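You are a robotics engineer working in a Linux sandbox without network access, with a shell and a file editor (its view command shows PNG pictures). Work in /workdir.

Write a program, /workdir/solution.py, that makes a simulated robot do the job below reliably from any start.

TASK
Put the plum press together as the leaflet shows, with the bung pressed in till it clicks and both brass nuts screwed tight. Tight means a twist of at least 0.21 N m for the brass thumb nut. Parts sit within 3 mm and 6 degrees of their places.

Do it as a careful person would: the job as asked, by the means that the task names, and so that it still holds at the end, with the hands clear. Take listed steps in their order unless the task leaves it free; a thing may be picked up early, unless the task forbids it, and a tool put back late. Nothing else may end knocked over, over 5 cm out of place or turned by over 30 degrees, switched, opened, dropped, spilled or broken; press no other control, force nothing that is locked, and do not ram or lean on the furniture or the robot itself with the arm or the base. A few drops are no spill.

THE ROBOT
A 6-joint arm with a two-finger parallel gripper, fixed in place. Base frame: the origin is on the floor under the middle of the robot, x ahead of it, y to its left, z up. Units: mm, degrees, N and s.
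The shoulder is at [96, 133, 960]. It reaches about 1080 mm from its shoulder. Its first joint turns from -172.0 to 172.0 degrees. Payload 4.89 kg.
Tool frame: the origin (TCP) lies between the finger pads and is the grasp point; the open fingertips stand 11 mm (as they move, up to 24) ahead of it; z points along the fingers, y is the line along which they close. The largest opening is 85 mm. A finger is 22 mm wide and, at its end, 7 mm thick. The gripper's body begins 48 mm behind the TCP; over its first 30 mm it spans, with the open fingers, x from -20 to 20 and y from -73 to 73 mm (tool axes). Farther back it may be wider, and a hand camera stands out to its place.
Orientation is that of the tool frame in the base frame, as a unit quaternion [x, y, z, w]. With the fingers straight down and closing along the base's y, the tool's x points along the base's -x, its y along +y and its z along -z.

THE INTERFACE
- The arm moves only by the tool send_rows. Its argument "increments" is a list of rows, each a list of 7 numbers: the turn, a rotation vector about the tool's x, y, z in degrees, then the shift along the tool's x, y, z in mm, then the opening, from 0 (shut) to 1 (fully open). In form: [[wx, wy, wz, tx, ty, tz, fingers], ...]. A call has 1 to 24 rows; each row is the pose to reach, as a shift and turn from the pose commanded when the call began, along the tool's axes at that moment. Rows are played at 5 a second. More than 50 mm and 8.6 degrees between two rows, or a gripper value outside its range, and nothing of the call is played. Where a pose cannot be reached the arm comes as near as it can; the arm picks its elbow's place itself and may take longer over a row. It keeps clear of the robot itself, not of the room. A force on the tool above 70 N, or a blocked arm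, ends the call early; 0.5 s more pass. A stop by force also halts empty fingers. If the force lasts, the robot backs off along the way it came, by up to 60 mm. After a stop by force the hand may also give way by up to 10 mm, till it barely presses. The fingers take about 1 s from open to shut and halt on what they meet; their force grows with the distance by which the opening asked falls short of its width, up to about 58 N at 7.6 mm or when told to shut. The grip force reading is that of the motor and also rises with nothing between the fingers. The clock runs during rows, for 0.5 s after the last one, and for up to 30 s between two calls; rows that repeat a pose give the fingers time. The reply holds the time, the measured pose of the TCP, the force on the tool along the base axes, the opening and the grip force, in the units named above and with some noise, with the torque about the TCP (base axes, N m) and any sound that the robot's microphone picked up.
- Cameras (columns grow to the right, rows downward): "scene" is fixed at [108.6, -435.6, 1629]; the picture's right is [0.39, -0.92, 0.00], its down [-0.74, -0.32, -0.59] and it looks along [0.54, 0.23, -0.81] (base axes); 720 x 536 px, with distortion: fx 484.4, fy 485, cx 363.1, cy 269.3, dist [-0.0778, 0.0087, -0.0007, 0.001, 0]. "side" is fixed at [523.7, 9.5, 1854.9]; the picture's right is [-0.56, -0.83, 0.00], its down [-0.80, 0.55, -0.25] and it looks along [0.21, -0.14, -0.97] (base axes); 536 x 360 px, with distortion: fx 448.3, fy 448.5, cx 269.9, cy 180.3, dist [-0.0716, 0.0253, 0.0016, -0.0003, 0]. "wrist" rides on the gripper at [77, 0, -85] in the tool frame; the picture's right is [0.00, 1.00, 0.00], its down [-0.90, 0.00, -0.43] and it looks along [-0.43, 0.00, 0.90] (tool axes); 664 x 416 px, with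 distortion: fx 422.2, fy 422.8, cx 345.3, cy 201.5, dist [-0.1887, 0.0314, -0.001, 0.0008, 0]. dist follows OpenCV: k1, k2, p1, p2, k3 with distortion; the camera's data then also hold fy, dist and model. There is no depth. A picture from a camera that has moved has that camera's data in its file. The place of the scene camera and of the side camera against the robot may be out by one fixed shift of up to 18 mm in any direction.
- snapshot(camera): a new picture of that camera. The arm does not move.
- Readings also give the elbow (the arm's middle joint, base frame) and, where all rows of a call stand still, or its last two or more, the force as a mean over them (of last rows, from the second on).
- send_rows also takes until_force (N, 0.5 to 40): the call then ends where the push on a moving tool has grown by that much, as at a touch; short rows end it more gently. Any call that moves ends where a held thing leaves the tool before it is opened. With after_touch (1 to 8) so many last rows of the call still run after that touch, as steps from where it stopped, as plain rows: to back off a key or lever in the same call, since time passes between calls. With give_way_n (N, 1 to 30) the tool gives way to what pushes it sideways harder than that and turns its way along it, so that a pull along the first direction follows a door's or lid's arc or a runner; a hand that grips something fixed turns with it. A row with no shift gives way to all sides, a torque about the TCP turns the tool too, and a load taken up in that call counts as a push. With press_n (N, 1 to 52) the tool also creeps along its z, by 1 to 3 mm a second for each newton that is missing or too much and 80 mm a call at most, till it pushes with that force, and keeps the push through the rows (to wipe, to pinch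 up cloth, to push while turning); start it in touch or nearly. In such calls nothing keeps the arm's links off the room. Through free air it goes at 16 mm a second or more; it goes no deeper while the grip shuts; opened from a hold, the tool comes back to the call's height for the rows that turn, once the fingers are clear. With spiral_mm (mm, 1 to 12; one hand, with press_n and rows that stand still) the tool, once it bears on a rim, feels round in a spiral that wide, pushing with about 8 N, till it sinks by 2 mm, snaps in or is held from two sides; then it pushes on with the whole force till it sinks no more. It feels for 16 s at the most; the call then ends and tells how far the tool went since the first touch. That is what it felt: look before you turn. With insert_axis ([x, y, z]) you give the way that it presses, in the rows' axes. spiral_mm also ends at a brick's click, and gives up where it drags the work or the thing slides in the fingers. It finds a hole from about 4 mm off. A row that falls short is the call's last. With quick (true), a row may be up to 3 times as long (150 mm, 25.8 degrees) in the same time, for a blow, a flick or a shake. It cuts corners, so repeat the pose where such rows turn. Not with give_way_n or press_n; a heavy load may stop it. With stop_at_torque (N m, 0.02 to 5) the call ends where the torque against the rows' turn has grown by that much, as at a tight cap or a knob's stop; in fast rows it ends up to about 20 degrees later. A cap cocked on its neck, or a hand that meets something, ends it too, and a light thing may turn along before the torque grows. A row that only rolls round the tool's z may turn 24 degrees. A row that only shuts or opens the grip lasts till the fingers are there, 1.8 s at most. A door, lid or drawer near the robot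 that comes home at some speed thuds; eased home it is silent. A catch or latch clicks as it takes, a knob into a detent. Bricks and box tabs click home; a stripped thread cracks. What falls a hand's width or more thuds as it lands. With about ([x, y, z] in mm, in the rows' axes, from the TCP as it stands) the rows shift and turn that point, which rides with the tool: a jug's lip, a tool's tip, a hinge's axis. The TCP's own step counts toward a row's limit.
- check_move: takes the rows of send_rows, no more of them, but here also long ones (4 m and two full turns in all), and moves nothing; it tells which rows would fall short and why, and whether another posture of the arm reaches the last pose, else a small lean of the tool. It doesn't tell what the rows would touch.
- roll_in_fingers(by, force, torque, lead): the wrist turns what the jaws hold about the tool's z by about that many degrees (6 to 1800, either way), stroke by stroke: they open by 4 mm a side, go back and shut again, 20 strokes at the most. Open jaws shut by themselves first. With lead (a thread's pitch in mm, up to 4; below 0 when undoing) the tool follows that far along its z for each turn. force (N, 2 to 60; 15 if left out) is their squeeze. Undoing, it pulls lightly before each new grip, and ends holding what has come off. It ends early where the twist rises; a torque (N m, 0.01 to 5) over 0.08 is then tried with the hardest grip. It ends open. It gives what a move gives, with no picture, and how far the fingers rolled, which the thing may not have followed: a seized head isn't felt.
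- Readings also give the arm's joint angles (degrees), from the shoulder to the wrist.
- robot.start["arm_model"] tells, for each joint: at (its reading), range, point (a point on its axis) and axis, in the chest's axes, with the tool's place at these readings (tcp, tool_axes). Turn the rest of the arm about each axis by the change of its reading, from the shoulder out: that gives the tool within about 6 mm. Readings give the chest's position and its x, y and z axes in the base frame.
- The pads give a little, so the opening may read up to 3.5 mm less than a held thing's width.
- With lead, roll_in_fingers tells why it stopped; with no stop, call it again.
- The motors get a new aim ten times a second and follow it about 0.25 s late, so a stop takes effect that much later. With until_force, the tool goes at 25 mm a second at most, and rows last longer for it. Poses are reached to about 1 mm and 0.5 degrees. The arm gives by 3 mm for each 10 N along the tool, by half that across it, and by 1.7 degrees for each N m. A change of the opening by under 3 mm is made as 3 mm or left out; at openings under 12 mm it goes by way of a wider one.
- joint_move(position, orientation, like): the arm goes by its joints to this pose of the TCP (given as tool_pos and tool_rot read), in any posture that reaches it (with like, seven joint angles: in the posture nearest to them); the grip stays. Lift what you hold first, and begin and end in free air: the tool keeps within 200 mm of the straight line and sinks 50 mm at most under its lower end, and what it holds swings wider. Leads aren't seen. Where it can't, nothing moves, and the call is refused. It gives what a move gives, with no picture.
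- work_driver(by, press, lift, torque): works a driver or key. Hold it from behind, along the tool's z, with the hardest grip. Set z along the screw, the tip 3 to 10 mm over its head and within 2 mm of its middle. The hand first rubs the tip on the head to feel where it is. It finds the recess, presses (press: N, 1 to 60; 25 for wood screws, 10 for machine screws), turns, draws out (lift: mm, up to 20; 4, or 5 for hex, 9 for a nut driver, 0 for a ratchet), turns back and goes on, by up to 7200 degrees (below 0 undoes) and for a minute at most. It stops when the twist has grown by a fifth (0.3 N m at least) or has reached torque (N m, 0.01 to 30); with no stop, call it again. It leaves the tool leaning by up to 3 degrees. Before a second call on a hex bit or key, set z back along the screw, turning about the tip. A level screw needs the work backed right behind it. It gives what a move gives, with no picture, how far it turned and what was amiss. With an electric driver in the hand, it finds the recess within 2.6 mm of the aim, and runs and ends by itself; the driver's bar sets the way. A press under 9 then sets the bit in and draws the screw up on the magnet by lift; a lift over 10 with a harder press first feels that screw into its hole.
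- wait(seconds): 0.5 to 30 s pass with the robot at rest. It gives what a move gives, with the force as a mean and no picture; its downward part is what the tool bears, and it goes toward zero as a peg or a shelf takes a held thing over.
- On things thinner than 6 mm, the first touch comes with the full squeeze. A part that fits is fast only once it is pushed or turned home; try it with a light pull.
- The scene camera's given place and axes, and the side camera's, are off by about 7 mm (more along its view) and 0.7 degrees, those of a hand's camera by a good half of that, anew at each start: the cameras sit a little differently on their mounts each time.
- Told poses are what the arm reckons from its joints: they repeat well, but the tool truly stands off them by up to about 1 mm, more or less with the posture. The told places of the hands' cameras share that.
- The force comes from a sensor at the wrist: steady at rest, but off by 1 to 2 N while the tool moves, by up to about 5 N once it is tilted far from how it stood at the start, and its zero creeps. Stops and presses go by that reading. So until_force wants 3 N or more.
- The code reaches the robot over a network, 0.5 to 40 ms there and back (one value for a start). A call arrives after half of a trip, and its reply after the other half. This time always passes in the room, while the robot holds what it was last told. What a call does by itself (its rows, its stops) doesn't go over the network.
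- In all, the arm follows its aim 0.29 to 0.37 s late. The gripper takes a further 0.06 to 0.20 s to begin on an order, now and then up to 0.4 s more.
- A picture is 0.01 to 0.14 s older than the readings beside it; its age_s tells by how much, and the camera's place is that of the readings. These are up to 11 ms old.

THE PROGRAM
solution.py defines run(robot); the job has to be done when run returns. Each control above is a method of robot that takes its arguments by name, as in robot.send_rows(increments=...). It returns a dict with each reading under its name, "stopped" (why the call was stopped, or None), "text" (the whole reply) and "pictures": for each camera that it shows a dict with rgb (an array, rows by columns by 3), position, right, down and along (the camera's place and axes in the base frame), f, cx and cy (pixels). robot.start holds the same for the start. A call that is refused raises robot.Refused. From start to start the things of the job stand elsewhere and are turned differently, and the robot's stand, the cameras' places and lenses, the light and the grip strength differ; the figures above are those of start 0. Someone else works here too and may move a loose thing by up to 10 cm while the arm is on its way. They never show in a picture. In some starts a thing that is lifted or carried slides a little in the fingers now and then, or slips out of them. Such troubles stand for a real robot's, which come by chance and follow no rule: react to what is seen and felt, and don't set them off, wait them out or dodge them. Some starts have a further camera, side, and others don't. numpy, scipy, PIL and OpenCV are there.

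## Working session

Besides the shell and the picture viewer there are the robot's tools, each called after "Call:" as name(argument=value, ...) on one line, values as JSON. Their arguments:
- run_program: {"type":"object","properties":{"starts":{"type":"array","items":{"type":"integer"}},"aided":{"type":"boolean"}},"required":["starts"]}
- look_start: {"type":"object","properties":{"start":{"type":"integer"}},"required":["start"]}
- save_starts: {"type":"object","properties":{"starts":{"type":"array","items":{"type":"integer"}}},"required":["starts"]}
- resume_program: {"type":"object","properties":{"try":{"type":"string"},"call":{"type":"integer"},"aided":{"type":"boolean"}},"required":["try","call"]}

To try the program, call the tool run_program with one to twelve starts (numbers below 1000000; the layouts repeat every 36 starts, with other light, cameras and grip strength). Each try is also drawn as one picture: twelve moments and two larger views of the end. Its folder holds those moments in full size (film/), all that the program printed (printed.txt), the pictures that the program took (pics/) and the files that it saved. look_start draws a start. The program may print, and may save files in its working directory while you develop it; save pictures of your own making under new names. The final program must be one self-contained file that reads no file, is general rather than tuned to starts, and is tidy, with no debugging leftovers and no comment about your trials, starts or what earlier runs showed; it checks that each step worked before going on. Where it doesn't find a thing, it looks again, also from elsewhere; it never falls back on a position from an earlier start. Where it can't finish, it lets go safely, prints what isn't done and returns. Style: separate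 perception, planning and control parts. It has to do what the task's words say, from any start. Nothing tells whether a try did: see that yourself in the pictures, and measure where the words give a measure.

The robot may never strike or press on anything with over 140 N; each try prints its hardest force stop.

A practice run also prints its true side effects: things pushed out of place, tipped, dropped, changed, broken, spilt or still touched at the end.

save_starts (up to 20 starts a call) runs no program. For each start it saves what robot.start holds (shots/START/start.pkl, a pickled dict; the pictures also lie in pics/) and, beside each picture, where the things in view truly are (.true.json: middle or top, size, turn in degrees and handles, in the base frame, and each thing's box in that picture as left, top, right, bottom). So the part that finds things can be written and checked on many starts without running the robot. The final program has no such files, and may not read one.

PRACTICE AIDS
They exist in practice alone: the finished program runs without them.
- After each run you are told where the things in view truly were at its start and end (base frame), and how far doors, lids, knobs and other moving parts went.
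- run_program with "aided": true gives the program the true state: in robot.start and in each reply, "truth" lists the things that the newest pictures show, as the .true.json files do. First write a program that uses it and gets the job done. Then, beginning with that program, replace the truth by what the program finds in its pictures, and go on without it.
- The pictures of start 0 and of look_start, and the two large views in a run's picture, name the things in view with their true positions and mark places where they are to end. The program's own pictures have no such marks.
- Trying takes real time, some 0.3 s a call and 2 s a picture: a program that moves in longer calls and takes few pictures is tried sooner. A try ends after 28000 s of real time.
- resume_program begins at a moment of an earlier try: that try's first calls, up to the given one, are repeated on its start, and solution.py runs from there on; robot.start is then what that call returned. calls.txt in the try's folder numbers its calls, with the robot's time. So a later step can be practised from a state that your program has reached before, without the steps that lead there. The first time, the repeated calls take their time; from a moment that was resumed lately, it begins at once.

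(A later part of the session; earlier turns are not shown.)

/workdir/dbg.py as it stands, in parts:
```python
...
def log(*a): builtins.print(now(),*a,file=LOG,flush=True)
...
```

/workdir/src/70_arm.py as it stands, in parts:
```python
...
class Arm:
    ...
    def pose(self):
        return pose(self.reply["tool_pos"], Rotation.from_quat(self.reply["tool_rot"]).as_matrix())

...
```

Call:
run_program(starts=[0,1,3,4,5,6,7,9])

```text
start 0: the program ran to its end; ended at 872 s after 479 calls; force stops 1, the hardest at 78 N; side effects: none; picture: runs/017_start0/film.png
truly, at the start (base frame, mm): plum press pan middle [694.0, -183.0, 823.0], turned -130.0 degrees; press stave middle [812.0, 33.0, 786.0], turned -130.0 degrees; press stave middle [776.0, -9.0, 786.0], turned -130.0 degrees; press stave middle [850.0, 1.0, 786.0], turned -130.0 degrees; press stave middle [814.0, -42.0, 786.0], turned -130.0 degrees; press stave middle [888.0, -32.0, 786.0], turned -130.0 degrees; press stave middle [853.0, -74.0, 786.0], turned -130.0 degrees; press stave middle [926.0, -64.0, 786.0], turned -130.0 degrees; press stave middle [891.0, -106.0, 786.0], turned -130.0 degrees; press stave middle [965.0, -96.0, 786.0], turned -130.0 degrees; press stave middle [929.0, -138.0, 786.0], turned -130.0 degrees; press hoop middle [1055.0, 18.0, 763.0], turned -148.0 degrees; press piston middle [922.0, 134.0, 797.0], turned -47.0 degrees; press yoke middle [544.0, -431.0, 812.0], turned -135.0 degrees; press handle middle [528.0, -375.0, 764.0], turned 44.0 degrees; brass thumb nut middle [457.0, -279.0, 764.0], turned 130.0 degrees
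truly, at the end (base frame, mm): plum press pan middle [694.0, -183.0, 823.0], turned -130.0 degrees; press stave middle [672.0, -164.0, 800.0], turned -130.0 degrees; press stave middle [744.0, -225.0, 800.0], turned -131.0 degrees; press stave middle [668.0, -219.0, 800.0], turned 122.0 degrees; press stave middle [754.0, -198.0, 800.0], turned 85.0 degrees; press stave middle [747.0, -169.0, 800.0], turned 121.0 degrees; press stave middle [661.0, -191.0, 800.0], turned 85.0 degrees; press stave middle [719.0, -240.0, 800.0], turned -167.0 degrees; press stave middle [690.0, -238.0, 800.0], turned 157.0 degrees; press stave middle [725.0, -151.0, 800.0], turned 157.0 degrees; press stave middle [696.0, -148.0, 800.0], turned -166.0 degrees; press hoop middle [708.0, -194.0, 837.0], turned 173.0 degrees; press piston middle [708.0, -194.0, 799.0], turned -72.0 degrees; press yoke middle [708.0, -194.0, 903.0], turned -130.0 degrees; press handle middle [708.0, -194.0, 947.0], turned -130.0 degrees; brass thumb nut middle [766.0, -125.0, 899.0], turned 162.0 degrees
END  871.7 #479 CPU 103 MB313 fitted 17

start 1: the program ran to its end; ended at 952 s after 526 calls; force stops 0; side effects: none; picture: runs/017_start1/film.png
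truly, at the start (base frame, mm): plum press pan middle [754.0, -306.0, 823.0], turned 147.0 degrees; press stave middle [856.0, -64.0, 786.0], turned -135.0 degrees; press stave middle [817.0, -103.0, 786.0], turned -135.0 degrees; press stave middle [891.0, -99.0, 786.0], turned -135.0 degrees; press stave middle [852.0, -138.0, 786.0], turned -135.0 degrees; press stave middle [926.0, -134.0, 786.0], turned -135.0 degrees; press stave middle [887.0, -173.0, 786.0], turned -135.0 degrees; press stave middle [962.0, -170.0, 786.0], turned -135.0 degrees; press stave middle [923.0, -209.0, 786.0], turned -135.0 degrees; press stave middle [997.0, -205.0, 786.0], turned -135.0 degrees; press stave middle [958.0, -244.0, 786.0], turned -135.0 degrees; press hoop middle [1078.0, -52.0, 764.0], turned 169.0 degrees; press piston middle [978.0, 90.0, 792.0], turned 77.0 degrees; press yoke middle [580.0, -537.0, 812.0], turned -135.0 degrees; press handle middle [527.0, -484.0, 764.0], turned -135.0 degrees; brass thumb nut middle [564.0, -335.0, 752.0], turned -28.0 degrees
truly, at the end (base frame, mm): plum press pan middle [753.0, -305.0, 823.0], turned 147.0 degrees; press stave middle [789.0, -333.0, 800.0], turned 77.0 degrees; press stave middle [772.0, -357.0, 800.0], turned -142.0 degrees; press stave middle [698.0, -308.0, 800.0], turned 74.0 degrees; press stave middle [714.0, -283.0, 800.0], turned -142.0 degrees; press stave middle [700.0, -337.0, 800.0], turned 112.0 degrees; press stave middle [741.0, -273.0, 800.0], turned -178.0 degrees; press stave middle [769.0, -281.0, 800.0], turned 148.0 degrees; press stave middle [745.0, -367.0, 800.0], turned -178.0 degrees; press stave middle [788.0, -304.0, 800.0], turned 111.0 degrees; press stave middle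 [718.0, -360.0, 800.0], turned 146.0 degrees; press hoop middle [744.0, -320.0, 837.0], turned 135.0 degrees; press piston middle [744.0, -320.0, 799.0], turned -20.0 degrees; press yoke middle [743.0, -321.0, 903.0], turned -33.0 degrees; press handle middle [744.0, -321.0, 947.0], turned -33.0 degrees; brass thumb nut middle [668.0, -271.0, 899.0], turned -120.0 degrees
END  952.1 #526 CPU 118 MB312 fitted 17

start 3: the program ran to its end; ended at 827 s after 460 calls; force stops 0; side effects: none; picture: runs/017_start3/film.png
truly, at the start (base frame, mm): plum press pan middle [710.0, -290.0, 823.0], turned -151.0 degrees; press stave middle [785.0, 7.0, 786.0], turned -135.0 degrees; press stave middle [746.0, -32.0, 786.0], turned -135.0 degrees; press stave middle [820.0, -28.0, 786.0], turned -135.0 degrees; press stave middle [781.0, -67.0, 786.0], turned -135.0 degrees; press stave middle [856.0, -64.0, 786.0], turned -135.0 degrees; press stave middle [817.0, -103.0, 786.0], turned -135.0 degrees; press stave middle [891.0, -99.0, 786.0], turned -135.0 degrees; press stave middle [852.0, -138.0, 786.0], turned -135.0 degrees; press stave middle [926.0, -134.0, 786.0], turned -135.0 degrees; press stave middle [887.0, -173.0, 786.0], turned -135.0 degrees; press hoop middle [1022.0, 7.0, 764.0], turned -100.0 degrees; press piston middle [885.0, 147.0, 797.0], turned -150.0 degrees; press yoke middle [509.0, -467.0, 812.0], turned -135.0 degrees; press handle middle [472.0, -424.0, 764.0], turned -119.0 degrees; brass thumb nut middle [526.0, -225.0, 748.0], turned -107.0 degrees
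truly, at the end (base frame, mm): 
 421.3 #223 Setback: the stave has slid in the fingers, or the pan has moved.
 548.2 #301 Setback: the arm was stopped: stopped in row 5: the held thing left the tool; the commanded pose is now the measured one.
 608.3 #329 Setback: the arm was stopped: stopped in row 14: the held thing left the tool; the commanded pose is now the measured one.
 715.4 #391 Setback: the arm was stopped: stopped in row 6: the held thing left the tool; the commanded pose is now the measured one.
 747.7 #411 Setback: there is no way to move the nut.
 757.1 #417 Setback: there is no way to move the nut.
 766.6 #423 Setback: there is no way to move the nut.
 776.0 #429 Setback: there is no way to move the nut.
 785.6 #435 Setback: there is no way to move the nut.
 795.1 #441 Setback: there is no way to move the nut.
 804.7 #447 Setback: there is no way to move the nut.
 814.3 #453 Setback: there is no way to move the nut.
 823.9 #459 Setback: there is no way to move the nut.
 823.9 #459 Stopped: the nut could not be put in its place.
END  827.0 #460 CPU 138 MB314 fitted 14

start 4: the program ran to its end; ended at 879 s after 483 calls; force stops 0; side effects: none; picture: runs/017_start4/film.png
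truly, at the start (base frame, mm): plum press pan middle [722.0, -125.0, 823.0], turned 142.0 degrees; press stave middle [803.0, 108.0, 786.0], turned -132.0 degrees; press stave middle [766.0, 68.0, 786.0], turned -132.0 degrees; press stave middle [840.0, 74.0, 786.0], turned -132.0 degrees; press stave middle [803.0, 34.0, 786.0], turned -132.0 degrees; press stave middle [877.0, 41.0, 786.0], turned -132.0 degrees; press stave middle [840.0, 0.0, 786.0], turned -132.0 degrees; press stave middle [914.0, 7.0, 786.0], turned -132.0 degrees; press stave middle [877.0, -34.0, 786.0], turned -132.0 degrees; press stave middle [951.0, -27.0, 786.0], turned -132.0 degrees; press stave middle [914.0, -67.0, 786.0], turned -132.0 degrees; press hoop middle [994.0, 72.0, 764.0], turned -132.0 degrees; press piston middle [879.0, 207.0, 797.0], turned 108.0 degrees; press yoke middle [544.0, -361.0, 812.0], turned -135.0 degrees; press handle middle [491.0, -308.0, 764.0], turned -135.0 degrees; brass thumb nut middle [499.0, -169.0, 764.0], turned -39.0 degrees
truly, at the end (base frame, mm): plum press pan middle [722.0, -125.0, 823.0], turned 142.0 degrees; press stave middle [737.0, -178.0, 800.0], turned -146.0 degrees; press stave middle [755.0, -155.0, 800.0], turned -110.0 degrees; press stave middle [756.0, -126.0, 800.0], turned 106.0 degrees; press stave middle [668.0, -123.0, 800.0], turned 70.0 degrees; press stave middle [710.0, -186.0, 800.0], turned 177.0 degrees; press stave middle [685.0, -100.0, 800.0], turned -147.0 degrees; press stave middle [740.0, -102.0, 800.0], turned 142.0 degrees; press stave middle [666.0, -152.0, 800.0], turned 105.0 degrees; press stave middle [683.0, -176.0, 800.0], turned 141.0 degrees; press stave middle [713.0, -92.0,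 800.0], turned 178.0 degrees; press hoop middle [712.0, -138.0, 837.0], turned -122.0 degrees; press piston middle [712.0, -138.0, 799.0], turned 94.0 degrees; press yoke middle [712.0, -139.0, 903.0], turned -38.0 degrees; press handle middle [713.0, -139.0, 947.0], turned -38.0 degrees; brass thumb nut middle [640.0, -83.0, 899.0], turned -50.0 degrees
END  879.4 #483 CPU 105 MB312 fitted 17

start 5: the program ran to its end; ended at 869 s after 476 calls; force stops 0; side effects: none; picture: runs/017_start5/film.png
truly, at the start (base frame, mm): plum press pan middle [689.0, -103.0, 823.0], turned -136.0 degrees; press stave middle [818.0, 108.0, 786.0], turned -137.0 degrees; press stave middle [778.0, 70.0, 786.0], turned -137.0 degrees; press stave middle [852.0, 71.0, 786.0], turned -137.0 degrees; press stave middle [812.0, 33.0, 786.0], turned -137.0 degrees; press stave middle [887.0, 34.0, 786.0], turned -137.0 degrees; press stave middle [846.0, -3.0, 786.0], turned -137.0 degrees; press stave middle [921.0, -2.0, 786.0], turned -137.0 degrees; press stave middle [880.0, -40.0, 786.0], turned -137.0 degrees; press stave middle [955.0, -39.0, 786.0], turned -137.0 degrees; press stave middle [915.0, -76.0, 786.0], turned -137.0 degrees; press hoop middle [1046.0, 93.0, 764.0], turned -116.0 degrees; press piston middle [905.0, 213.0, 797.0], turned -116.0 degrees; press yoke middle [545.0, -360.0, 812.0], turned -135.0 degrees; press handle middle [605.0, -217.0, 748.0], turned 135.0 degrees; brass thumb nut middle [504.0, -242.0, 764.0], turned -177.0 degrees
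truly, at the end (base frame, mm): plum press pan middle [689.0, -103.0, 823.0], turned -136.0 degrees; press stave middle [734.0, -149.0, 800.0], turned -136.0 degrees; press stave middle [748.0, -123.0, 800.0], turned 80.0 degrees; press stave middle [659.0, -136.0, 800.0], turned 116.0 degrees; press stave middle [655.0, -107.0, 800.0], turned 80.0 degrees; press stave middle [680.0, -157.0, 800.0], turned 152.0 degrees; press stave middle [669.0, -82.0, 800.0], turned -136.0 degrees; press stave middle [695.0, -68.0, 800.0], turned -172.0 degrees; press stave middle [744.0, -95.0, 800.0], turned 116.0 degrees; press stave middle [724.0, -74.0, 800.0], turned 152.0 degrees; press stave middle [709.0, -162.0, 800.0], turned -172.0 degrees; press hoop middle [702.0, -115.0, 837.0], turned -77.0 degrees; press piston middle [702.0, -115.0, 799.0], turned -133.0 degrees; press yoke middle [702.0, -115.0, 903.0], turned -136.0 degrees; press handle middle [702.0, -115.0, 947.0], turned -136.0 degrees; brass thumb nut middle [766.0, -52.0, 899.0], turned -158.0 degrees
END  868.8 #476 CPU 107 MB316 fitted 17

start 6: the program ran to its end; ended at 854 s after 476 calls; force stops 0; side effects: none; picture: runs/017_start6/film.png
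truly, at the start (base frame, mm): plum press pan middle [652.0, -279.0, 823.0], turned -128.0 degrees; press stave middle [789.0, -55.0, 786.0], turned -135.0 degrees; press stave middle [750.0, -93.0, 786.0], turned -135.0 degrees; press stave middle [824.0, -90.0, 786.0], turned -135.0 degrees; press stave middle [785.0, -129.0, 786.0], turned -135.0 degrees; press stave middle [860.0, -126.0, 786.0], turned -135.0 degrees; press stave middle [821.0, -164.0, 786.0], turned -135.0 degrees; press stave middle [895.0, -161.0, 786.0], turned -135.0 degrees; press stave middle [856.0, -200.0, 786.0], turned -135.0 degrees; press stave middle [930.0, -197.0, 786.0], turned -135.0 degrees; press stave middle [891.0, -236.0, 786.0], turned -135.0 degrees; press hoop middle [1047.0, -91.0, 760.0], turned -92.0 degrees; press piston middle [865.0, 10.0, 797.0], turned 90.0 degrees; press yoke middle [504.0, -563.0, 812.0], turned -142.0 degrees; press handle middle [458.0, -504.0, 764.0], turned -142.0 degrees; brass thumb nut middle [489.0, -358.0, 764.0], turned 117.0 degrees
truly, at the end (base frame, mm): plum press pan middle [652.0, -279.0, 823.0], turned -129.0 degrees; press stave middle [629.0, -261.0, 800.0], turned -128.0 degrees; press stave middle [702.0, -320.0, 800.0], turned -129.0 degrees; press stave middle [626.0, -316.0, 800.0], turned 123.0 degrees; press stave middle [712.0, -292.0, 800.0], turned 88.0 degrees; press stave middle [619.0, -288.0, 800.0], turned 88.0 degrees; press stave middle [678.0, -335.0, 800.0], turned -164.0 degrees; press stave middle [650.0, -334.0, 800.0], turned 160.0 degrees; press stave middle [705.0, -264.0, 800.0], turned 124.0 degrees; press stave middle [682.0, -246.0, 800.0], turned 160.0 degrees; press stave middle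 [653.0, -244.0, 800.0], turned -164.0 degrees; press hoop middle [666.0, -290.0, 837.0], turned -123.0 degrees; press piston middle [665.0, -290.0, 799.0], turned 68.0 degrees; press yoke middle [666.0, -290.0, 903.0], turned -129.0 degrees; press handle middle [666.0, -289.0, 947.0], turned 51.0 degrees; brass thumb nut middle [610.0, -360.0, 899.0], turned 101.0 degrees
 200.4 #83 Setback: the bung did not click.
END  854.2 #476 CPU 95 MB313 fitted 17

start 7: the program ran to its end; ended at 828 s after 478 calls; force stops 0; side effects: none; picture: runs/017_start7/film.png
truly, at the start (base frame, mm): plum press pan middle [801.0, -286.0, 823.0], turned -41.0 degrees; press stave middle [846.0, 21.0, 786.0], turned -134.0 degrees; press stave middle [808.0, -18.0, 786.0], turned -134.0 degrees; press stave middle [882.0, -14.0, 786.0], turned -134.0 degrees; press stave middle [844.0, -53.0, 786.0], turned -134.0 degrees; press stave middle [918.0, -49.0, 786.0], turned -134.0 degrees; press stave middle [879.0, -88.0, 786.0], turned -134.0 degrees; press stave middle [954.0, -84.0, 786.0], turned -134.0 degrees; press stave middle [915.0, -123.0, 786.0], turned -134.0 degrees; press stave middle [989.0, -119.0, 786.0], turned -134.0 degrees; press stave middle [951.0, -158.0, 786.0], turned -134.0 degrees; press hoop middle [1111.0, -44.0, 760.0], turned -48.0 degrees; press piston middle [929.0, 119.0, 797.0], turned -76.0 degrees; press yoke middle [580.0, -466.0, 812.0], turned -135.0 degrees; press handle middle [527.0, -413.0, 764.0], turned -135.0 degrees; brass thumb nut middle [570.0, -219.0, 748.0], turned -50.0 degrees
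truly, at the end (base frame, mm): plum press pan middle [801.0, -286.0, 823.0], turned -40.0 degrees; press stave middle [838.0, -312.0, 800.0], turned -148.0 degrees; press stave middle [856.0, -289.0, 800.0], turned 68.0 degrees; press stave middle [788.0, -232.0, 800.0], turned -148.0 degrees; press stave middle [769.0, -254.0, 800.0], turned 68.0 degrees; press stave middle [767.0, -283.0, 800.0], turned 104.0 degrees; press stave middle [858.0, -261.0, 800.0], turned 104.0 degrees; press stave middle [809.0, -319.0, 800.0], turned 176.0 degrees; press stave middle [816.0, -225.0, 800.0], turned 176.0 degrees; press stave middle [783.0, -308.0, 800.0], turned 140.0 degrees; press stave middle [843.0, -236.0, 800.0], turned 140.0 degrees; press hoop middle [813.0, -272.0, 837.0], turned -33.0 degrees; press piston middle [813.0, -272.0, 799.0], turned -92.0 degrees; press yoke middle [813.0, -271.0, 903.0], turned -40.0 degrees; press handle middle [527.0, -413.0, 764.0], turned -135.0 degrees; brass thumb nut middle [882.0, -330.0, 906.0], turned -46.0 degrees
 625.8 #352 Setback: the yoke does not go down to its place.
 671.1 #388 Setback: the nut has slid in the fingers, or the pan has moved.
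 825.5 #477 Stopped: there is no clear way.
END  827.8 #478 CPU 105 MB313 fitted 16

start 9: the program ran to its end; ended at 1112 s after 583 calls; force stops 0; side effects: none; picture: runs/017_start9/film.png
truly, at the start (base frame, mm): plum press pan middle [718.0, -303.0, 823.0], turned -42.0 degrees; press stave middle [820.0, -99.0, 786.0], turned -135.0 degrees; press stave middle [781.0, -138.0, 786.0], turned -135.0 degrees; press stave middle [856.0, -134.0, 786.0], turned -135.0 degrees; press stave middle [817.0, -173.0, 786.0], turned -135.0 degrees; press stave middle [891.0, -169.0, 786.0], turned -135.0 degrees; press stave middle [852.0, -208.0, 786.0], turned -135.0 degrees; press stave middle [926.0, -205.0, 786.0], turned -135.0 degrees; press stave middle [888.0, -244.0, 786.0], turned -135.0 degrees; press stave middle [962.0, -240.0, 786.0], turned -135.0 degrees; press stave middle [923.0, -279.0, 786.0], turned -135.0 degrees; press hoop middle [1080.0, -129.0, 760.0], turned 34.0 degrees; press piston middle [913.0, -91.0, 797.0], turned 126.0 degrees; press yoke middle [545.0, -573.0, 812.0], turned -135.0 degrees; press handle middle [598.0, -596.0, 748.0], turned -138.0 degrees; brass thumb nut middle [466.0, -386.0, 751.0], turned 57.0 degrees
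truly, at the end (base frame, mm): plum press pan middle [719.0, -303.0, 823.0], turned -42.0 degrees; press stave middle [687.0, -271.0, 800.0], turned 67.0 degrees; press stave middle [773.0, -309.0, 800.0], turned 67.0 degrees; press stave middle [707.0, -249.0, 800.0], turned -150.0 degrees; press stave middle [754.0, -330.0, 800.0], turned -149.0 degrees; press stave middle [684.0, -300.0, 800.0], turned 102.0 degrees; press stave middle [776.0, -280.0, 800.0], turned 102.0 degrees; press stave middle [726.0, -335.0, 801.0], turned 174.0 degrees; press stave middle [735.0, -243.0, 800.0], turned 176.0 degrees; press stave middle [699.0, -325.0, 800.0], turned 138.0 degrees; press stave middle [762.0, -255.0, 800.0], turned 138.0 degrees; press hoop middle [731.0, -289.0, 838.0], turned 126.0 degrees; press piston middle [732.0, -290.0, 799.0], turned 131.0 degrees; press yoke middle [730.0, -289.0, 903.0], turned -42.0 degrees; press handle middle [731.0, -289.0, 947.0], turned -42.0 degrees; brass thumb nut middle [798.0, -350.0, 899.0], turned -23.0 degrees
 909.4 #497 Setback: the arm was stopped: stopped in row 15: the held thing left the tool; the commanded pose is now the measured one.
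END 1112.2 #583 CPU 190 MB313 fitted 17
```

```bash
cd /workdir; cat > lg.sh <<'EOF'
#!/bin/bash
# lg.sh run start from to : log lines between call numbers
awk -v a=$3 -v b=$4 '{n=substr($2,2)+0; if(n>=a&&n<=b)print}' runs/$(printf %03d $1)_start$2/log.txt | sed 's/; the commanded pose.*//; s/ MB[0-9]*//; s/  */ /g' | cut -c1-${5:-150}
EOF
chmod +x lg.sh; ./lg.sh 17 3 216 228;echo; ./lg.sh 17 3 296 335; echo; ./lg.sh 17 3 386 412; echo; ./lg.sh 17 7 345 356;  ./lg.sh 17 7 380 395; ./lg.sh 17 7 455 480
```

```text
 408.0 #216 grip w 8.0 F [ 0.8 -0.2 0.5]
 414.7 #219 held stave v 219 0.57 n77 [ 0.2 0. 0.3 -0.4 -0.3 -1.1] w8.0
 414.7 #219 pan v 219 0.47 n1042 [-0.2 -0.1] -0.1
 419.6 #222 held stave v 222 0.62 n79 [ 1.6 -0.1 1.1 0. -0.7 -0.3] w8.0
 419.6 #222 pan v 222 0.45 n1134 [-0.1 0.3] -0.1
 421.3 #223 PRINT Setback: the stave has slid in the fingers, or the pan has moved.
 421.3 #223 PLAN stave [ 671. -312. 822.] t0 seat 8 w8 lean 5/5 acc 0.0/0.0 0s
 423.1 #225 held stave v 225 0.53 n78 [-0.1 0.1 0.3 0.3 -0.1 0.4] w8.0
 423.1 #225 pan v 225 0.46 n1036 [-0. -0.2] 0.0
 428.1 #228 held stave v 228 0.63 n77 [ 0.2 -0.1 -0.3 -0.4 0. -0.4] w8.0
 428.1 #228 pan v 228 0.44 n1151 [0. 0.1] -0.0

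 540.0 #296 check piston v 296 0.55 n255 [-0.1 0.1 0. -0.1 -0.1 0.1]
 544.9 #299 grip w 21.6 F [ 0.5 -0.7 0.9]
 546.4 #301 ! stopped in row 5: the held thing left the tool
 548.2 #301 PRINT Setback: the arm was stopped: stopped in row 5: the held thing left the tool
 561.8 #309 cand piston v 304,306,309 (0.07 n439 831.2 148.8 778.8 y139 t93) (0.07 n423 892.1 157.5 778.4 y45 t98) (0.07 n427 900.2 135.9 797.6 y47 t1
 571.7 #315 cand piston v 311,313,315 (0.38 n327 873.9 198.0 739.9 y-72 t0) (0.20 n333 873.8 196.5 741.1 y130 t16) (0.18 n343 875.0 201.1 752.1 y-112 
 589.3 #321 cand piston v 317,319,321 (0.45 n489 874.0 198.5 739.9 y-72 t0) (0.16 n508 876.9 198.3 752.0 y-159 t12) (0.15 n510 871.3 199.7 751.1 y-29 
 589.3 #321 PLAN piston [874. 198. 781.] t0 seat 3 w22 lean 0/0 acc 0.0/0.0 0s
 598.0 #324 check piston v 324 0.53 n254 [-0.1 -0.1 -0. -0.1 -0.2 0.4]
 603.3 #327 grip w 22.1 F [-0.4 -0.4 0.7]
 604.8 #329 ! stopped in row 14: the held thing left the tool
 608.3 #329 PRINT Setback: the arm was stopped: stopped in row 14: the held thing left the tool

 707.1 #386 check nut v 386 0.70 n139 [-0.5 -0.1 -0. 0.1 -0. 0.6]
 712.2 #389 grip w 28.5 F [ 0.5 -0.5 0.3]
 713.7 #391 ! stopped in row 6: the held thing left the tool
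 715.4 #391 PRINT Setback: the arm was stopped: stopped in row 6: the held thing left the tool
 729.1 #399 cand nut v 394,396,399 (0.00 n327 529.6 -224.7 749.1 y38 t25) 0.1s
 737.9 #405 cand nut v 401,403,405 (0.49 n229 571.2 -212.3 747.2 y179 t178) (0.47 n153 571.4 -211.8 743.1 y-1 t11) (0.40 n162 412.5 -285.4 747.7 y-143
 747.7 #411 cand nut v 407,409,411 (0.66 n495 571.7 -211.9 747.4 y180 t180) (0.64 n316 571.7 -211.9 742.4 y0 t1) (0.24 n452 571.3 -212.6 751.6 y72 t15
 747.7 #411 PLAN nut none 0s
 747.7 #411 PRINT Setback: there is no way to move the nut.

 618.6 #347 held yoke v 347 0.55 n614 [-0. 0.1 -0. 0. 0. -0. ] w8.1
 618.6 #347 pan v 347 0.43 n856 [0.2 0.2] 0.1
 622.3 #349 touch [ 0.5 -0.1 16.5] F [-0.2 -0.4 -1.3]
 623.6 #350 touch [ 0.4 -0.1 19.5] F [-0.1 -0.1 2. ]
 625.8 #352 PRINT Setback: the yoke does not go down to its place.
 625.8 #352 PLAN yoke [ 814. -272. 939.] t0 seat 0 w8 lean 1/1 acc 0.0/0.0 0s
 626.8 #354 held yoke v 354 0.57 n614 [-0.1 -0.2 0. -0.1 -0. -0. ] w8.1
 626.8 #354 pan v 354 0.45 n875 [ 0.1 -0.4] 0.1
 664.5 #381 held nut v 381 0.60 n127 [ 0.3 0.1 -0.6 -0.1 -0.7 0. ] w26.9
 664.5 #381 pan v 381 0.44 n649 [-0.1 -0.2] -0.0
 667.1 #383 touch [ 0.4 0.6 12.8] F [ 0.1 -0.3 1.3]
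 669.8 #387 held nut v 387 0.60 n127 [ 0.1 0. -0.3 -0.1 0. 0. ] w26.9
 669.8 #387 pan v 387 0.46 n634 [ 0.1 -0. ] -0.1
 671.1 #388 PRINT Setback: the nut has slid in the fingers, or the pan has moved.
 671.1 #388 PLAN nut [ 745. -214. 922.] t0 seat 3 w27 lean 2/2 acc 0.0/0.0 0s
 672.2 #390 held nut v 390 0.57 n128 [ 0. -0. -0. -0. 0.3 -0.1] w26.9
 672.2 #390 pan v 390 0.45 n665 [ 0.2 -0.2] -0.0
 675.1 #393 held nut v 393 0.61 n128 [-0. 0. 0. -0.1 -0.3 0.1] w26.9
 675.1 #393 pan v 393 0.44 n648 [-0.3 -0. ] 0.0
 677.6 #395 touch [ 0.7 -0.4 12.7] F [-0.1 -0.9 1.5]
 796.2 #455 check nut v 455 0.56 n138 [-0.1 0.5 1.6 -0.1 0.5 0.2]
 796.2 #455 PLAN nut [ 570. -219. 748.] t1 seat 5 w28 lean 15/15 acc 0.0/0.0 0s
 800.7 #457 check nut v 457 0.63 n138 [-0.1 0.1 0.1 -0. -0.1 0.3]
 805.9 #460 grip w 26.9 F [-1.1 -0.4 0.6]
 811.5 #463 held nut v 463 0.73 n118 [-0.6 0.1 0.5 0.2 -0.7 0.3] w26.9
 811.5 #463 pan v 463 0.50 n223 [0.5 0.3] 0.1
 814.4 #466 held nut v 466 0.72 n117 [ 0.1 0. 0. -0. -0.2 0.2] w26.9
 814.4 #466 pan v 466 0.49 n277 [0. 0.3] 0.1
 817.1 #468 touch [-0.4 0.6 10.3] F [-0.8 -1.3 1.4]
 819.8 #472 held nut v 472 0.71 n118 [-0. -0. -0. 0.1 0. 0.1] w26.9
 819.8 #472 pan v 472 0.48 n281 [-0.1 -0.2] 0.1
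 822.7 #474 touch [-0. -0.4 2.7] F [-2. -1.3 1.4]
 825.5 #477 check nut v 477 0.62 n138 [-0.8 0. 0.4 0.1 -1. -0. ]
 825.5 #477 PRINT Stopped: there is no clear way.
```

```bash
cd /workdir; ls; wc -l src/*; cat mk.sh ed.py lg.sh; cat src/00* src/10* src/20*
```

```text
base.py
dbg.py
ed.py
exp1.py
exp10.py
exp11.py
exp12.py
exp2.py
exp3.py
exp4.py
exp5.py
exp6.py
exp7.py
exp8.py
exp9.py
fit_fing.py
fit_pan.py
fit_parts.py
lg.sh
lib.py
mk.sh
pics
rig.py
runs
rv.py
shapefit.py
shots
solution.py
src
start0
tmp
tools.py
   11 src/00_head.py
  231 src/10_geometry.py
  139 src/20_models.py
  361 src/30_vision.py
  136 src/40_scene.py
   78 src/50_reach.py
   99 src/55_room.py
  248 src/60_grasps.py
  172 src/70_arm.py
  175 src/75_survey.py
  202 src/80_work.py
   12 src/90_main.py
 1864 total
#!/bin/bash
# ./mk.sh [extra.py]: debug build; ./mk.sh final: clean build
cd /workdir
join() { python - "$@" <<'PY'
import sys
print("\n\n\n".join(open(f).read().strip("\n") for f in sys.argv[1:]))
PY
}
if [ "$1" = final ]; then join src/*.py > solution.py; else join src/*.py dbg.py "$@" > solution.py; fi
python -m pyflakes solution.py 2>/dev/null | head; python -c "import ast;ast.parse(open('solution.py').read())"
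def sub(f,a,b,n=1):
    import glob
    f=glob.glob(f'/workdir/src/{f}*')[0] if f[0].isdigit() else f
    s=open(f).read(); assert a in s,(f,a); open(f,'w').write(s.replace(a,b,n))
def between(f,a,b,new):
    import glob
    f=glob.glob(f'/workdir/src/{f}*')[0] if f[0].isdigit() else f
    s=open(f).read(); i=s.index(a); j=s.index(b,i+1) if b else len(s); open(f,'w').write(s[:i]+new+s[j:])
#!/bin/bash
# lg.sh run start from to : log lines between call numbers
awk -v a=$3 -v b=$4 '{n=substr($2,2)+0; if(n>=a&&n<=b)print}' runs/$(printf %03d $1)_start$2/log.txt | sed 's/; the commanded pose.*//; s/ MB[0-9]*//; s/  */ /g' | cut -c1-${5:-150}
"""Put the plum press together."""

from dataclasses import dataclass
from functools import cached_property, lru_cache, reduce
from itertools import product

import cv2
import numpy as np
from scipy.spatial import cKDTree
from scipy.spatial.transform import Rotation

# ======================================================================
# Geometry: rigid poses (4x4 matrices, mm) and polygon shapes
# ======================================================================

EX, EY, UP = np.eye(3)


def unit(v):
    v = np.asarray(v, float)
    return v / np.maximum(np.linalg.norm(v, axis=-1, keepdims=True), 1e-12)


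def heading(degrees):
    return np.array([np.cos(np.radians(degrees)), np.sin(np.radians(degrees)), 0.0])


def bearing(v):
    return float(np.degrees(np.arctan2(v[1], v[0])))


def wrap(degrees, period=360.0):
    return (degrees + period / 2) % period - period / 2


def angle_between(a, b):
    return float(np.degrees(np.arccos(np.clip(unit(a) @ unit(b), -1, 1))))


def pose(position=(0, 0, 0), rotation=None):
    T = np.eye(4)
    T[:3, 3] = position
    if rotation is not None:
        T[:3, :3] = rotation
    return T


def shift(x=0.0, y=0.0, z=0.0):
    return pose((x, y, z))


def turn(axis, degrees):
    return pose(rotation=Rotation.from_rotvec(unit(axis) * np.radians(degrees)).as_matrix())


def frame(position, z, x):
    """The pose with this z axis whose x axis is as near to x as can be."""
    z = unit(z)
    y = unit(np.cross(z, x))
    return pose(position, np.column_stack([np.cross(y, z), y, z]))


def upright(position, yaw=0.0):
    return frame(position, UP, heading(yaw))


def twist(step):
    """The pose of a step [shift in mm, rotation vector in degrees]."""
    return pose(step[:3], Rotation.from_rotvec(np.radians(step[3:])).as_matrix())


def untwist(T):
    return np.concatenate([T[:3, 3], np.degrees(Rotation.from_matrix(T[:3, :3]).as_rotvec())])


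def inverse(T):
    return pose(-T[:3, :3].T @ T[:3, 3], T[:3, :3].T)


def apply(T, points):
    return np.asarray(points, float) @ T[:3, :3].T + T[:3, 3]


def apply_each(poses, point):
    return poses[..., :3, :3] @ point + poses[..., :3, 3]


def moved(T, offset):
    return pose(offset) @ T


def raised(T, height):
    return moved(T, UP * height)


def between(A, B, share):
    """The pose that lies this share of the straight way from A to B."""
    return A @ twist(untwist(inverse(A) @ B) * share)


def gap(A, B):
    """Distance (mm) and angle (degrees) between two poses."""
    step = untwist(inverse(A) @ B)
    return float(np.linalg.norm(step[:3])), float(np.linalg.norm(step[3:]))


def tilt_of(T):
    return angle_between(T[:3, 2], UP)


def yaw_of(T):
    return bearing(T[:3, 0])


class Shape:
    """Triangles, for hiding and touching, and edges, for matching with pictures.

    An edge is its two ends and the normals of the two faces that meet there.
    """

    def __init__(self, triangles, edges):
        self.triangles = np.asarray(triangles, float).reshape(-1, 3, 3)
        self.edges = np.asarray(edges, float).reshape(-1, 4, 3)

    def __add__(self, other):
        return Shape(np.concatenate([self.triangles, other.triangles]),
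                     np.concatenate([self.edges, other.edges]))

    def at(self, T):
        edges = self.edges @ T[:3, :3].T
        edges[:, :2] += T[:3, 3]
        return Shape(apply(T, self.triangles), edges)

    def unmarked(self):
        return Shape(self.triangles, [])

    @cached_property
    def cloud(self):
        """Points all over the surface, about 2 mm apart."""
        points = []
        for a, b, c in self.triangles:
            n, m = (int(np.linalg.norm(side) / 2.0) + 2 for side in (b - a, c - a))
            u, v = np.meshgrid(np.linspace(0, 1, n), np.linspace(0, 1, m))
            inside = u + v <= 1.0001
            points.append(a + u[inside, None] * (b - a) + v[inside, None] * (c - a))
        return thinned(np.concatenate(points), 1.5)

    @cached_property
    def sketch(self):
        """Points all over the surface, about 6 mm apart."""
        return thinned(self.cloud, 6.0)

    @cached_property
    def middle(self):
        corners = self.triangles.reshape(-1, 3)
        return (corners.min(axis=0) + corners.max(axis=0)) / 2

    @cached_property
    def radius(self):
        return float(np.linalg.norm(self.triangles - self.middle, axis=2).max())

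    @cached_property
    def feet(self):
        """A few points of the surface, the outermost among them, for laying the shape on the ground."""
        directions = np.stack(np.meshgrid(*[[-2, -1, 0, 1, 2]] * 3), -1).reshape(-1, 3) + 0.01
        corners = self.triangles.reshape(-1, 3)
        return np.concatenate([np.unique(corners[np.argmax(corners @ directions.T, axis=0)], axis=0),
                               thinned(self.cloud, self.radius / 2.5)])


def thinned(points, spacing):
    return points[np.unique(np.round(points / spacing), axis=0, return_index=True)[1]]


def join(shapes):
    return reduce(Shape.__add__, shapes)


def disc(centre, radius, step):
    """The points of a square grid within a circle."""
    line = np.arange(-(radius // step), radius // step + 1) * step
    grid = np.stack(np.meshgrid(line, line), -1).reshape(-1, 2)
    return grid[np.linalg.norm(grid, axis=1) <= radius] + np.asarray(centre)[:2]


def circle(radius, sides):
    a = np.arange(sides) * 2 * np.pi / sides
    return radius * np.column_stack([np.cos(a), np.sin(a)])


def polygon(across_flats, corners, sides):
    """A regular polygon with a flat toward +x, given by `sides` points at even angles."""
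    a = np.arange(sides) * 360.0 / sides
    return circle(1.0, sides) * (across_flats / 2 / np.cos(np.radians(wrap(a, 360.0 / corners))))[:, None]


def rectangle(length, width, corner=0.0):
    signs = np.array([[1, 1], [-1, 1], [-1, -1], [1, -1]])
    if not corner:
        return signs * [length / 2, width / 2]
    return np.array([s * [length / 2 - corner, width / 2 - corner] + corner * heading(90 * k + a)[:2]
                     for k, s in enumerate(signs) for a in (0, 30, 60, 90)])


def loft(sections):
    """The surface through (outline, z) sections that run from below, round the outside, to the top."""
    rings = np.array([np.column_stack([outline, np.full(len(outline), z)]) for outline, z in sections])
    a, b = rings[:-1], np.roll(rings[:-1], -1, axis=1)
    d, c = rings[1:], np.roll(rings[1:], -1, axis=1)
    normal = unit(np.cross(c - a, d - b))
    triangles = np.concatenate([np.stack([b, c, a], 2), np.stack([d, a, c], 2)]).reshape(-1, 3, 3)
    area = np.linalg.norm(np.cross(triangles[:, 1] - triangles[:, 0], triangles[:, 2] - triangles[:, 0]), axis=1)
    level = np.stack([a, b, np.roll(normal, 1, axis=0), normal], 2)
    level = level if np.allclose(rings[0], rings[-1]) else level[1:]
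    rising = np.stack([a, d, np.roll(normal, 1, axis=1), normal], 2)
    edges = np.concatenate([level.reshape(-1, 4, 3), rising.reshape(-1, 4, 3)])
    bent = np.sum(edges[:, 2] * edges[:, 3], axis=1) < 0.99999
    return Shape(triangles[area > 1e-6], edges[bent & (np.linalg.norm(edges[:, 1] - edges[:, 0], axis=1) > 1e-6)])


def lathe(profile, sides=32):
    return loft([(circle(r, sides), z) for r, z in profile])


def rod(radius, z0, z1, sides=24):
    return lathe([(0, z0), (radius, z0), (radius, z1), (0, z1)], sides)


def prism(outline, z0, z1):
    middle = np.zeros_like(outline) + np.mean(outline, axis=0)
    return loft([(middle, z0), (outline, z0), (outline, z1), (middle, z1)])


def box(length, width, z0, z1, corner=0.0):
    return prism(rectangle(length, width, corner), z0, z1)


def opening(outline, z):
    """The rim of a hole in a level face: edges without a surface."""
    a = np.column_stack([outline, np.full(len(outline), z)])
    up = np.tile(UP, (len(a), 1))
    return Shape([], np.stack([a, np.roll(a, -1, axis=0), up, 0 * up], 1))
# ======================================================================
# The kit and the gripper: sizes and shapes, each in its own frame with z up as assembled
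# ======================================================================

SLOT_COUNT, SLOT_RADIUS, SLOT_TOP, SLOT_FLOOR = 10, 47.0, 32.0, 18.5
SPOUT_HOLE = np.array([0.0, -98.0, 27.6])
POST_SPAN, POST_SHOULDER, POST_TOP = 90.0, 137.0, 166.0
STAVE_LENGTH = 85.0
BUNG_TOP, BUNG_PROUD = 19.8, 8.5
NUT_HOME, NUT_PROUD, NUT_PITCH = POST_SHOULDER + 21.5, 8.2, 1.25
TABLE, BOARD_TOP = 740.0, 16.0


def slot_pose(k):
    """Where the foot of stave k stands in the pan's frame."""
    return turn(UP, 360.0 * k / SLOT_COUNT) @ shift(0, SLOT_RADIUS, SLOT_FLOOR)


def make_pan():
    dish = lathe([(0, 2), (75.9, 2), (75.9, 30), (75.5, 30.9), (74.7, 31.2), (70.9, 31.2), (70.9, 8), (0, 8)], 60)
    ring = lathe([(57, 8), (57, SLOT_TOP), (38.4, SLOT_TOP), (38.4, 18.6), (0, 18.6)], 48)
    slots = join(opening(rectangle(22.4, 8.45), SLOT_TOP - SLOT_FLOOR).at(slot_pose(k)) for k in range(SLOT_COUNT))
    spout = (prism(np.array([[-12.8, -111.8], [12.8, -111.8], [20, -72], [-20, -72]]), 0, SPOUT_HOLE[2])
             + opening(circle(5.65, 20), 0).at(pose(SPOUT_HOLE)))
    post = lathe([(6.9, 29), (6.9, POST_SHOULDER), (3.9, POST_SHOULDER), (3.9, POST_TOP - 1.2), (2.9, POST_TOP),
                  (0, POST_TOP)], 16).at(shift(POST_SPAN))
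    side = post + box(33, 29.4, 1, 29.2).at(shift(88.5))
    return dish + ring + slots + spout + side + side.at(turn(UP, 180))


def make_stave():
    section = rectangle(22.05, 8.1, 1.3)
    return loft([(0 * section, 0), (section * [0.93, 0.8], 0), (section, 0.8), (section, STAVE_LENGTH - 0.8),
                 (section * [0.93, 0.8], STAVE_LENGTH), (0 * section, STAVE_LENGTH)])


def make_yoke():
    holes = join(opening(circle(4.4, 20), 13.5).at(shift(side * POST_SPAN)) for side in (-1, 1))
    screw = lathe([(11.4, 13.5), (11.4, 23), (5.7, 23), (5.7, 58), (7.9, 58), (7.9, 62), (0, 62)], 20)
    return box(209.7, 23.6, 0.3, 13.5, 6) + holes + screw + rod(5.7, -26, 0.3, 16) + box(7.8, 7.8, 62, 77.7)


def make_handle():
    socket, rim = polygon(8.6, 4, 24), circle(11.95, 24)
    hub = loft([(socket, -7.8), (rim, -7.8), (rim, 7.8), (socket, 7.8), (socket, -7.8)])
    arm = lathe([(3.85, 11), (3.85, 30.2), (5.7, 30.2), (7.6, 32), (7.6, 65.4), (5.7, 67.2), (0, 67.2)], 16)
    return hub + arm.at(turn(EY, 90)) + arm.at(turn(EY, -90))


def make_nut():
    bore, head, collar = circle(4.0, 24), circle(14.05, 24), circle(9, 24)
    return loft([(bore, -8), (collar, -8), (collar, -3), (head, -3), (head, 8), (bore, 8), (bore, -8)])


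PAN, STAVE, YOKE, HANDLE, NUT = make_pan(), make_stave(), make_yoke(), make_handle(), make_nut()
HOOP = lathe([(56.3, 0), (59, 0), (59, 17), (43.25, 17), (43.25, 14), (53, 14), (56.3, 0)], 60)
PISTON = lathe([(0, 0), (35.4, 0), (37.2, 1.8), (37.2, 12.3), (35.4, 14.1), (16.1, 14.1), (11, 24), (11, 80.5),
                (9.4, 82), (0, 82)], 36)
BUNG = lathe([(0, -10), (3.4, -10), (4.0, -9.6), (5.3, -6), (5.3, -0.3), (5.6, 0), (8.8, 0), (9.1, 0.3), (9.1, 2.9),
              (8.8, 3.2), (8.0, 3.2), (7.7, 3.5), (7.7, 18.4), (6.5, 19.6), (0, 19.6)], 24)

RACK_SLOTS = [shift(x, y, 4) for y in (-100, -50, 0, 50, 100) for x in (95, 40)]
RACK = box(270, 270, 0, BOARD_TOP, 8)
TRAY_HOLE, TRAY_YOKE = shift(75, -70, BOARD_TOP), shift(0, 70, 46)
TRAY = (box(240, 210, 0, BOARD_TOP, 8) + opening(circle(6.2, 20), 0).at(TRAY_HOLE)
        + join(box(16, 48, BOARD_TOP, 46).at(shift(x, 70)) for x in (-75, 75))
        + join(rod(3.2, BOARD_TOP, 26, 12).at(shift(*spot)) for spot in ((0, -5), (-85, -70), (-25, -70))))
LEAFLET = box(428, 300, -3, 0).at(turn(EX, 55) @ shift(0, 150))


@dataclass(frozen=True, eq=False)
class Kind:
    """A sort of thing: how it looks, and how it may lie.

    period is the turn about its z that brings it onto itself, 0 for a round thing. rests are the (pitch, roll)
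    it is usually found at, falls those it may have after a fall. score is what a fit must reach to be believed.
    depth is how far it sinks into its place, proud how far above that it may come to bear.
    """
    name: str
    shape: Shape
    tint: str
    period: float
    score: float
    rests: tuple = ((0, 0),)
    falls: tuple = ()
    depth: float = 0.0
    proud: float = 2.5


def attitudes(pitches, rolls=(0,)):
    return tuple((pitch, roll) for pitch in pitches for roll in rolls)


Pan = Kind("pan", PAN, "red", 360, 0.22)
Rack = Kind("rack", RACK, "walnut", 90, 0.22)
Tray = Kind("tray", TRAY, "walnut", 180, 0.22)
Leaflet = Kind("leaflet", LEAFLET, "paper", 360, 0.22)
Bung = Kind("bung", BUNG, "black", 0, 0.27, attitudes(range(0, 181, 20)), depth=9, proud=11)
Stave = Kind("stave", STAVE, "beech", 180, 0.25,
             falls=attitudes(range(0, 91, 10), (90,)) + attitudes(range(10, 91, 10)), depth=14)
Hoop = Kind("hoop", HOOP, "steel", 0, 0.25, attitudes((0, 8, 15)), attitudes((22, 30, 40, 165, 180)), depth=14)
Piston = Kind("piston", PISTON, "beech", 0, 0.25, attitudes((0, 9, 18, 27)), attitudes((36, 45, 90, 100, 110)), depth=88)
Yoke = Kind("yoke", YOKE, "red", 180, 0.25, falls=attitudes((-14, 0, 14), range(0, 121, 20)), depth=29)
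Handle = Kind("handle", HANDLE, "black", 180, 0.25, attitudes((0, 8), (0, 90)), attitudes((15, 25), (0, 90)), depth=16)
Nut = Kind("nut", NUT, "brass", 0, 0.3, attitudes(range(0, 181, 22)), depth=8)

BOARD_LOADS = {Rack: [(Stave, T) for T in RACK_SLOTS], Tray: [(Yoke, TRAY_YOKE)]}
HOLDERS = {Bung: [(Tray, TRAY_HOLE)]}
LOOSE_PARTS = {Rack: [Hoop, Piston], Tray: [Handle, Nut, Nut, Bung]}

MAX_OPENING = 85.0
CAMERA_MOUNT = frame([77, 0, -85], [-0.431, 0, 0.9023], EY)


def finger_reach(width):
    """How far the fingertips stand ahead of the TCP: they swing on links as they close."""
    return np.sqrt(57.5 ** 2 - (width / 2 - 5.7) ** 2) - 32.7


def gripper_boxes(width):
    """The hand as boxes (low corner, high corner) in the tool frame: six for the fingertips, six for their links."""
    tip, half = finger_reach(width), width / 2
    knuckle = 62 + 11 * width / MAX_OPENING
    finger = [((-11, half, tip - 38), (11, half + 7.2, tip)),
              ((-8, half, tip - 30), (8, half + 13.5, tip - 8)),
              ((-11, half, tip - 40), (11, half + 17, tip - 30)),
              ((-20, min(half, 10), -78), (20, half + 18, tip - 38)),
              ((-14, half, -78), (14, half + 33, tip - 42)),
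              ((-14, half, -78), (14, (half + 33 + knuckle) / 2, tip - 54)),
              ((-20, 0, -95), (20, knuckle, -48))]
    both = [part for low, high in finger
            for part in ((low, high), ((low[0], -high[1], low[2]), (high[0], -low[1], high[2])))]
    body = [((-38, -42, -150), (38, 42, -78)), ((-45, -45, -300), (45, 45, -150)),
            ((30, -24, -125), (100, 24, -72)), ((-61, -22, -132), (-30, 22, -84))]
    return np.array(both + body, float)


def box_corners(boxes):
    return boxes[:, np.indices((2, 2, 2)).reshape(3, 8).T, np.arange(3)]
```

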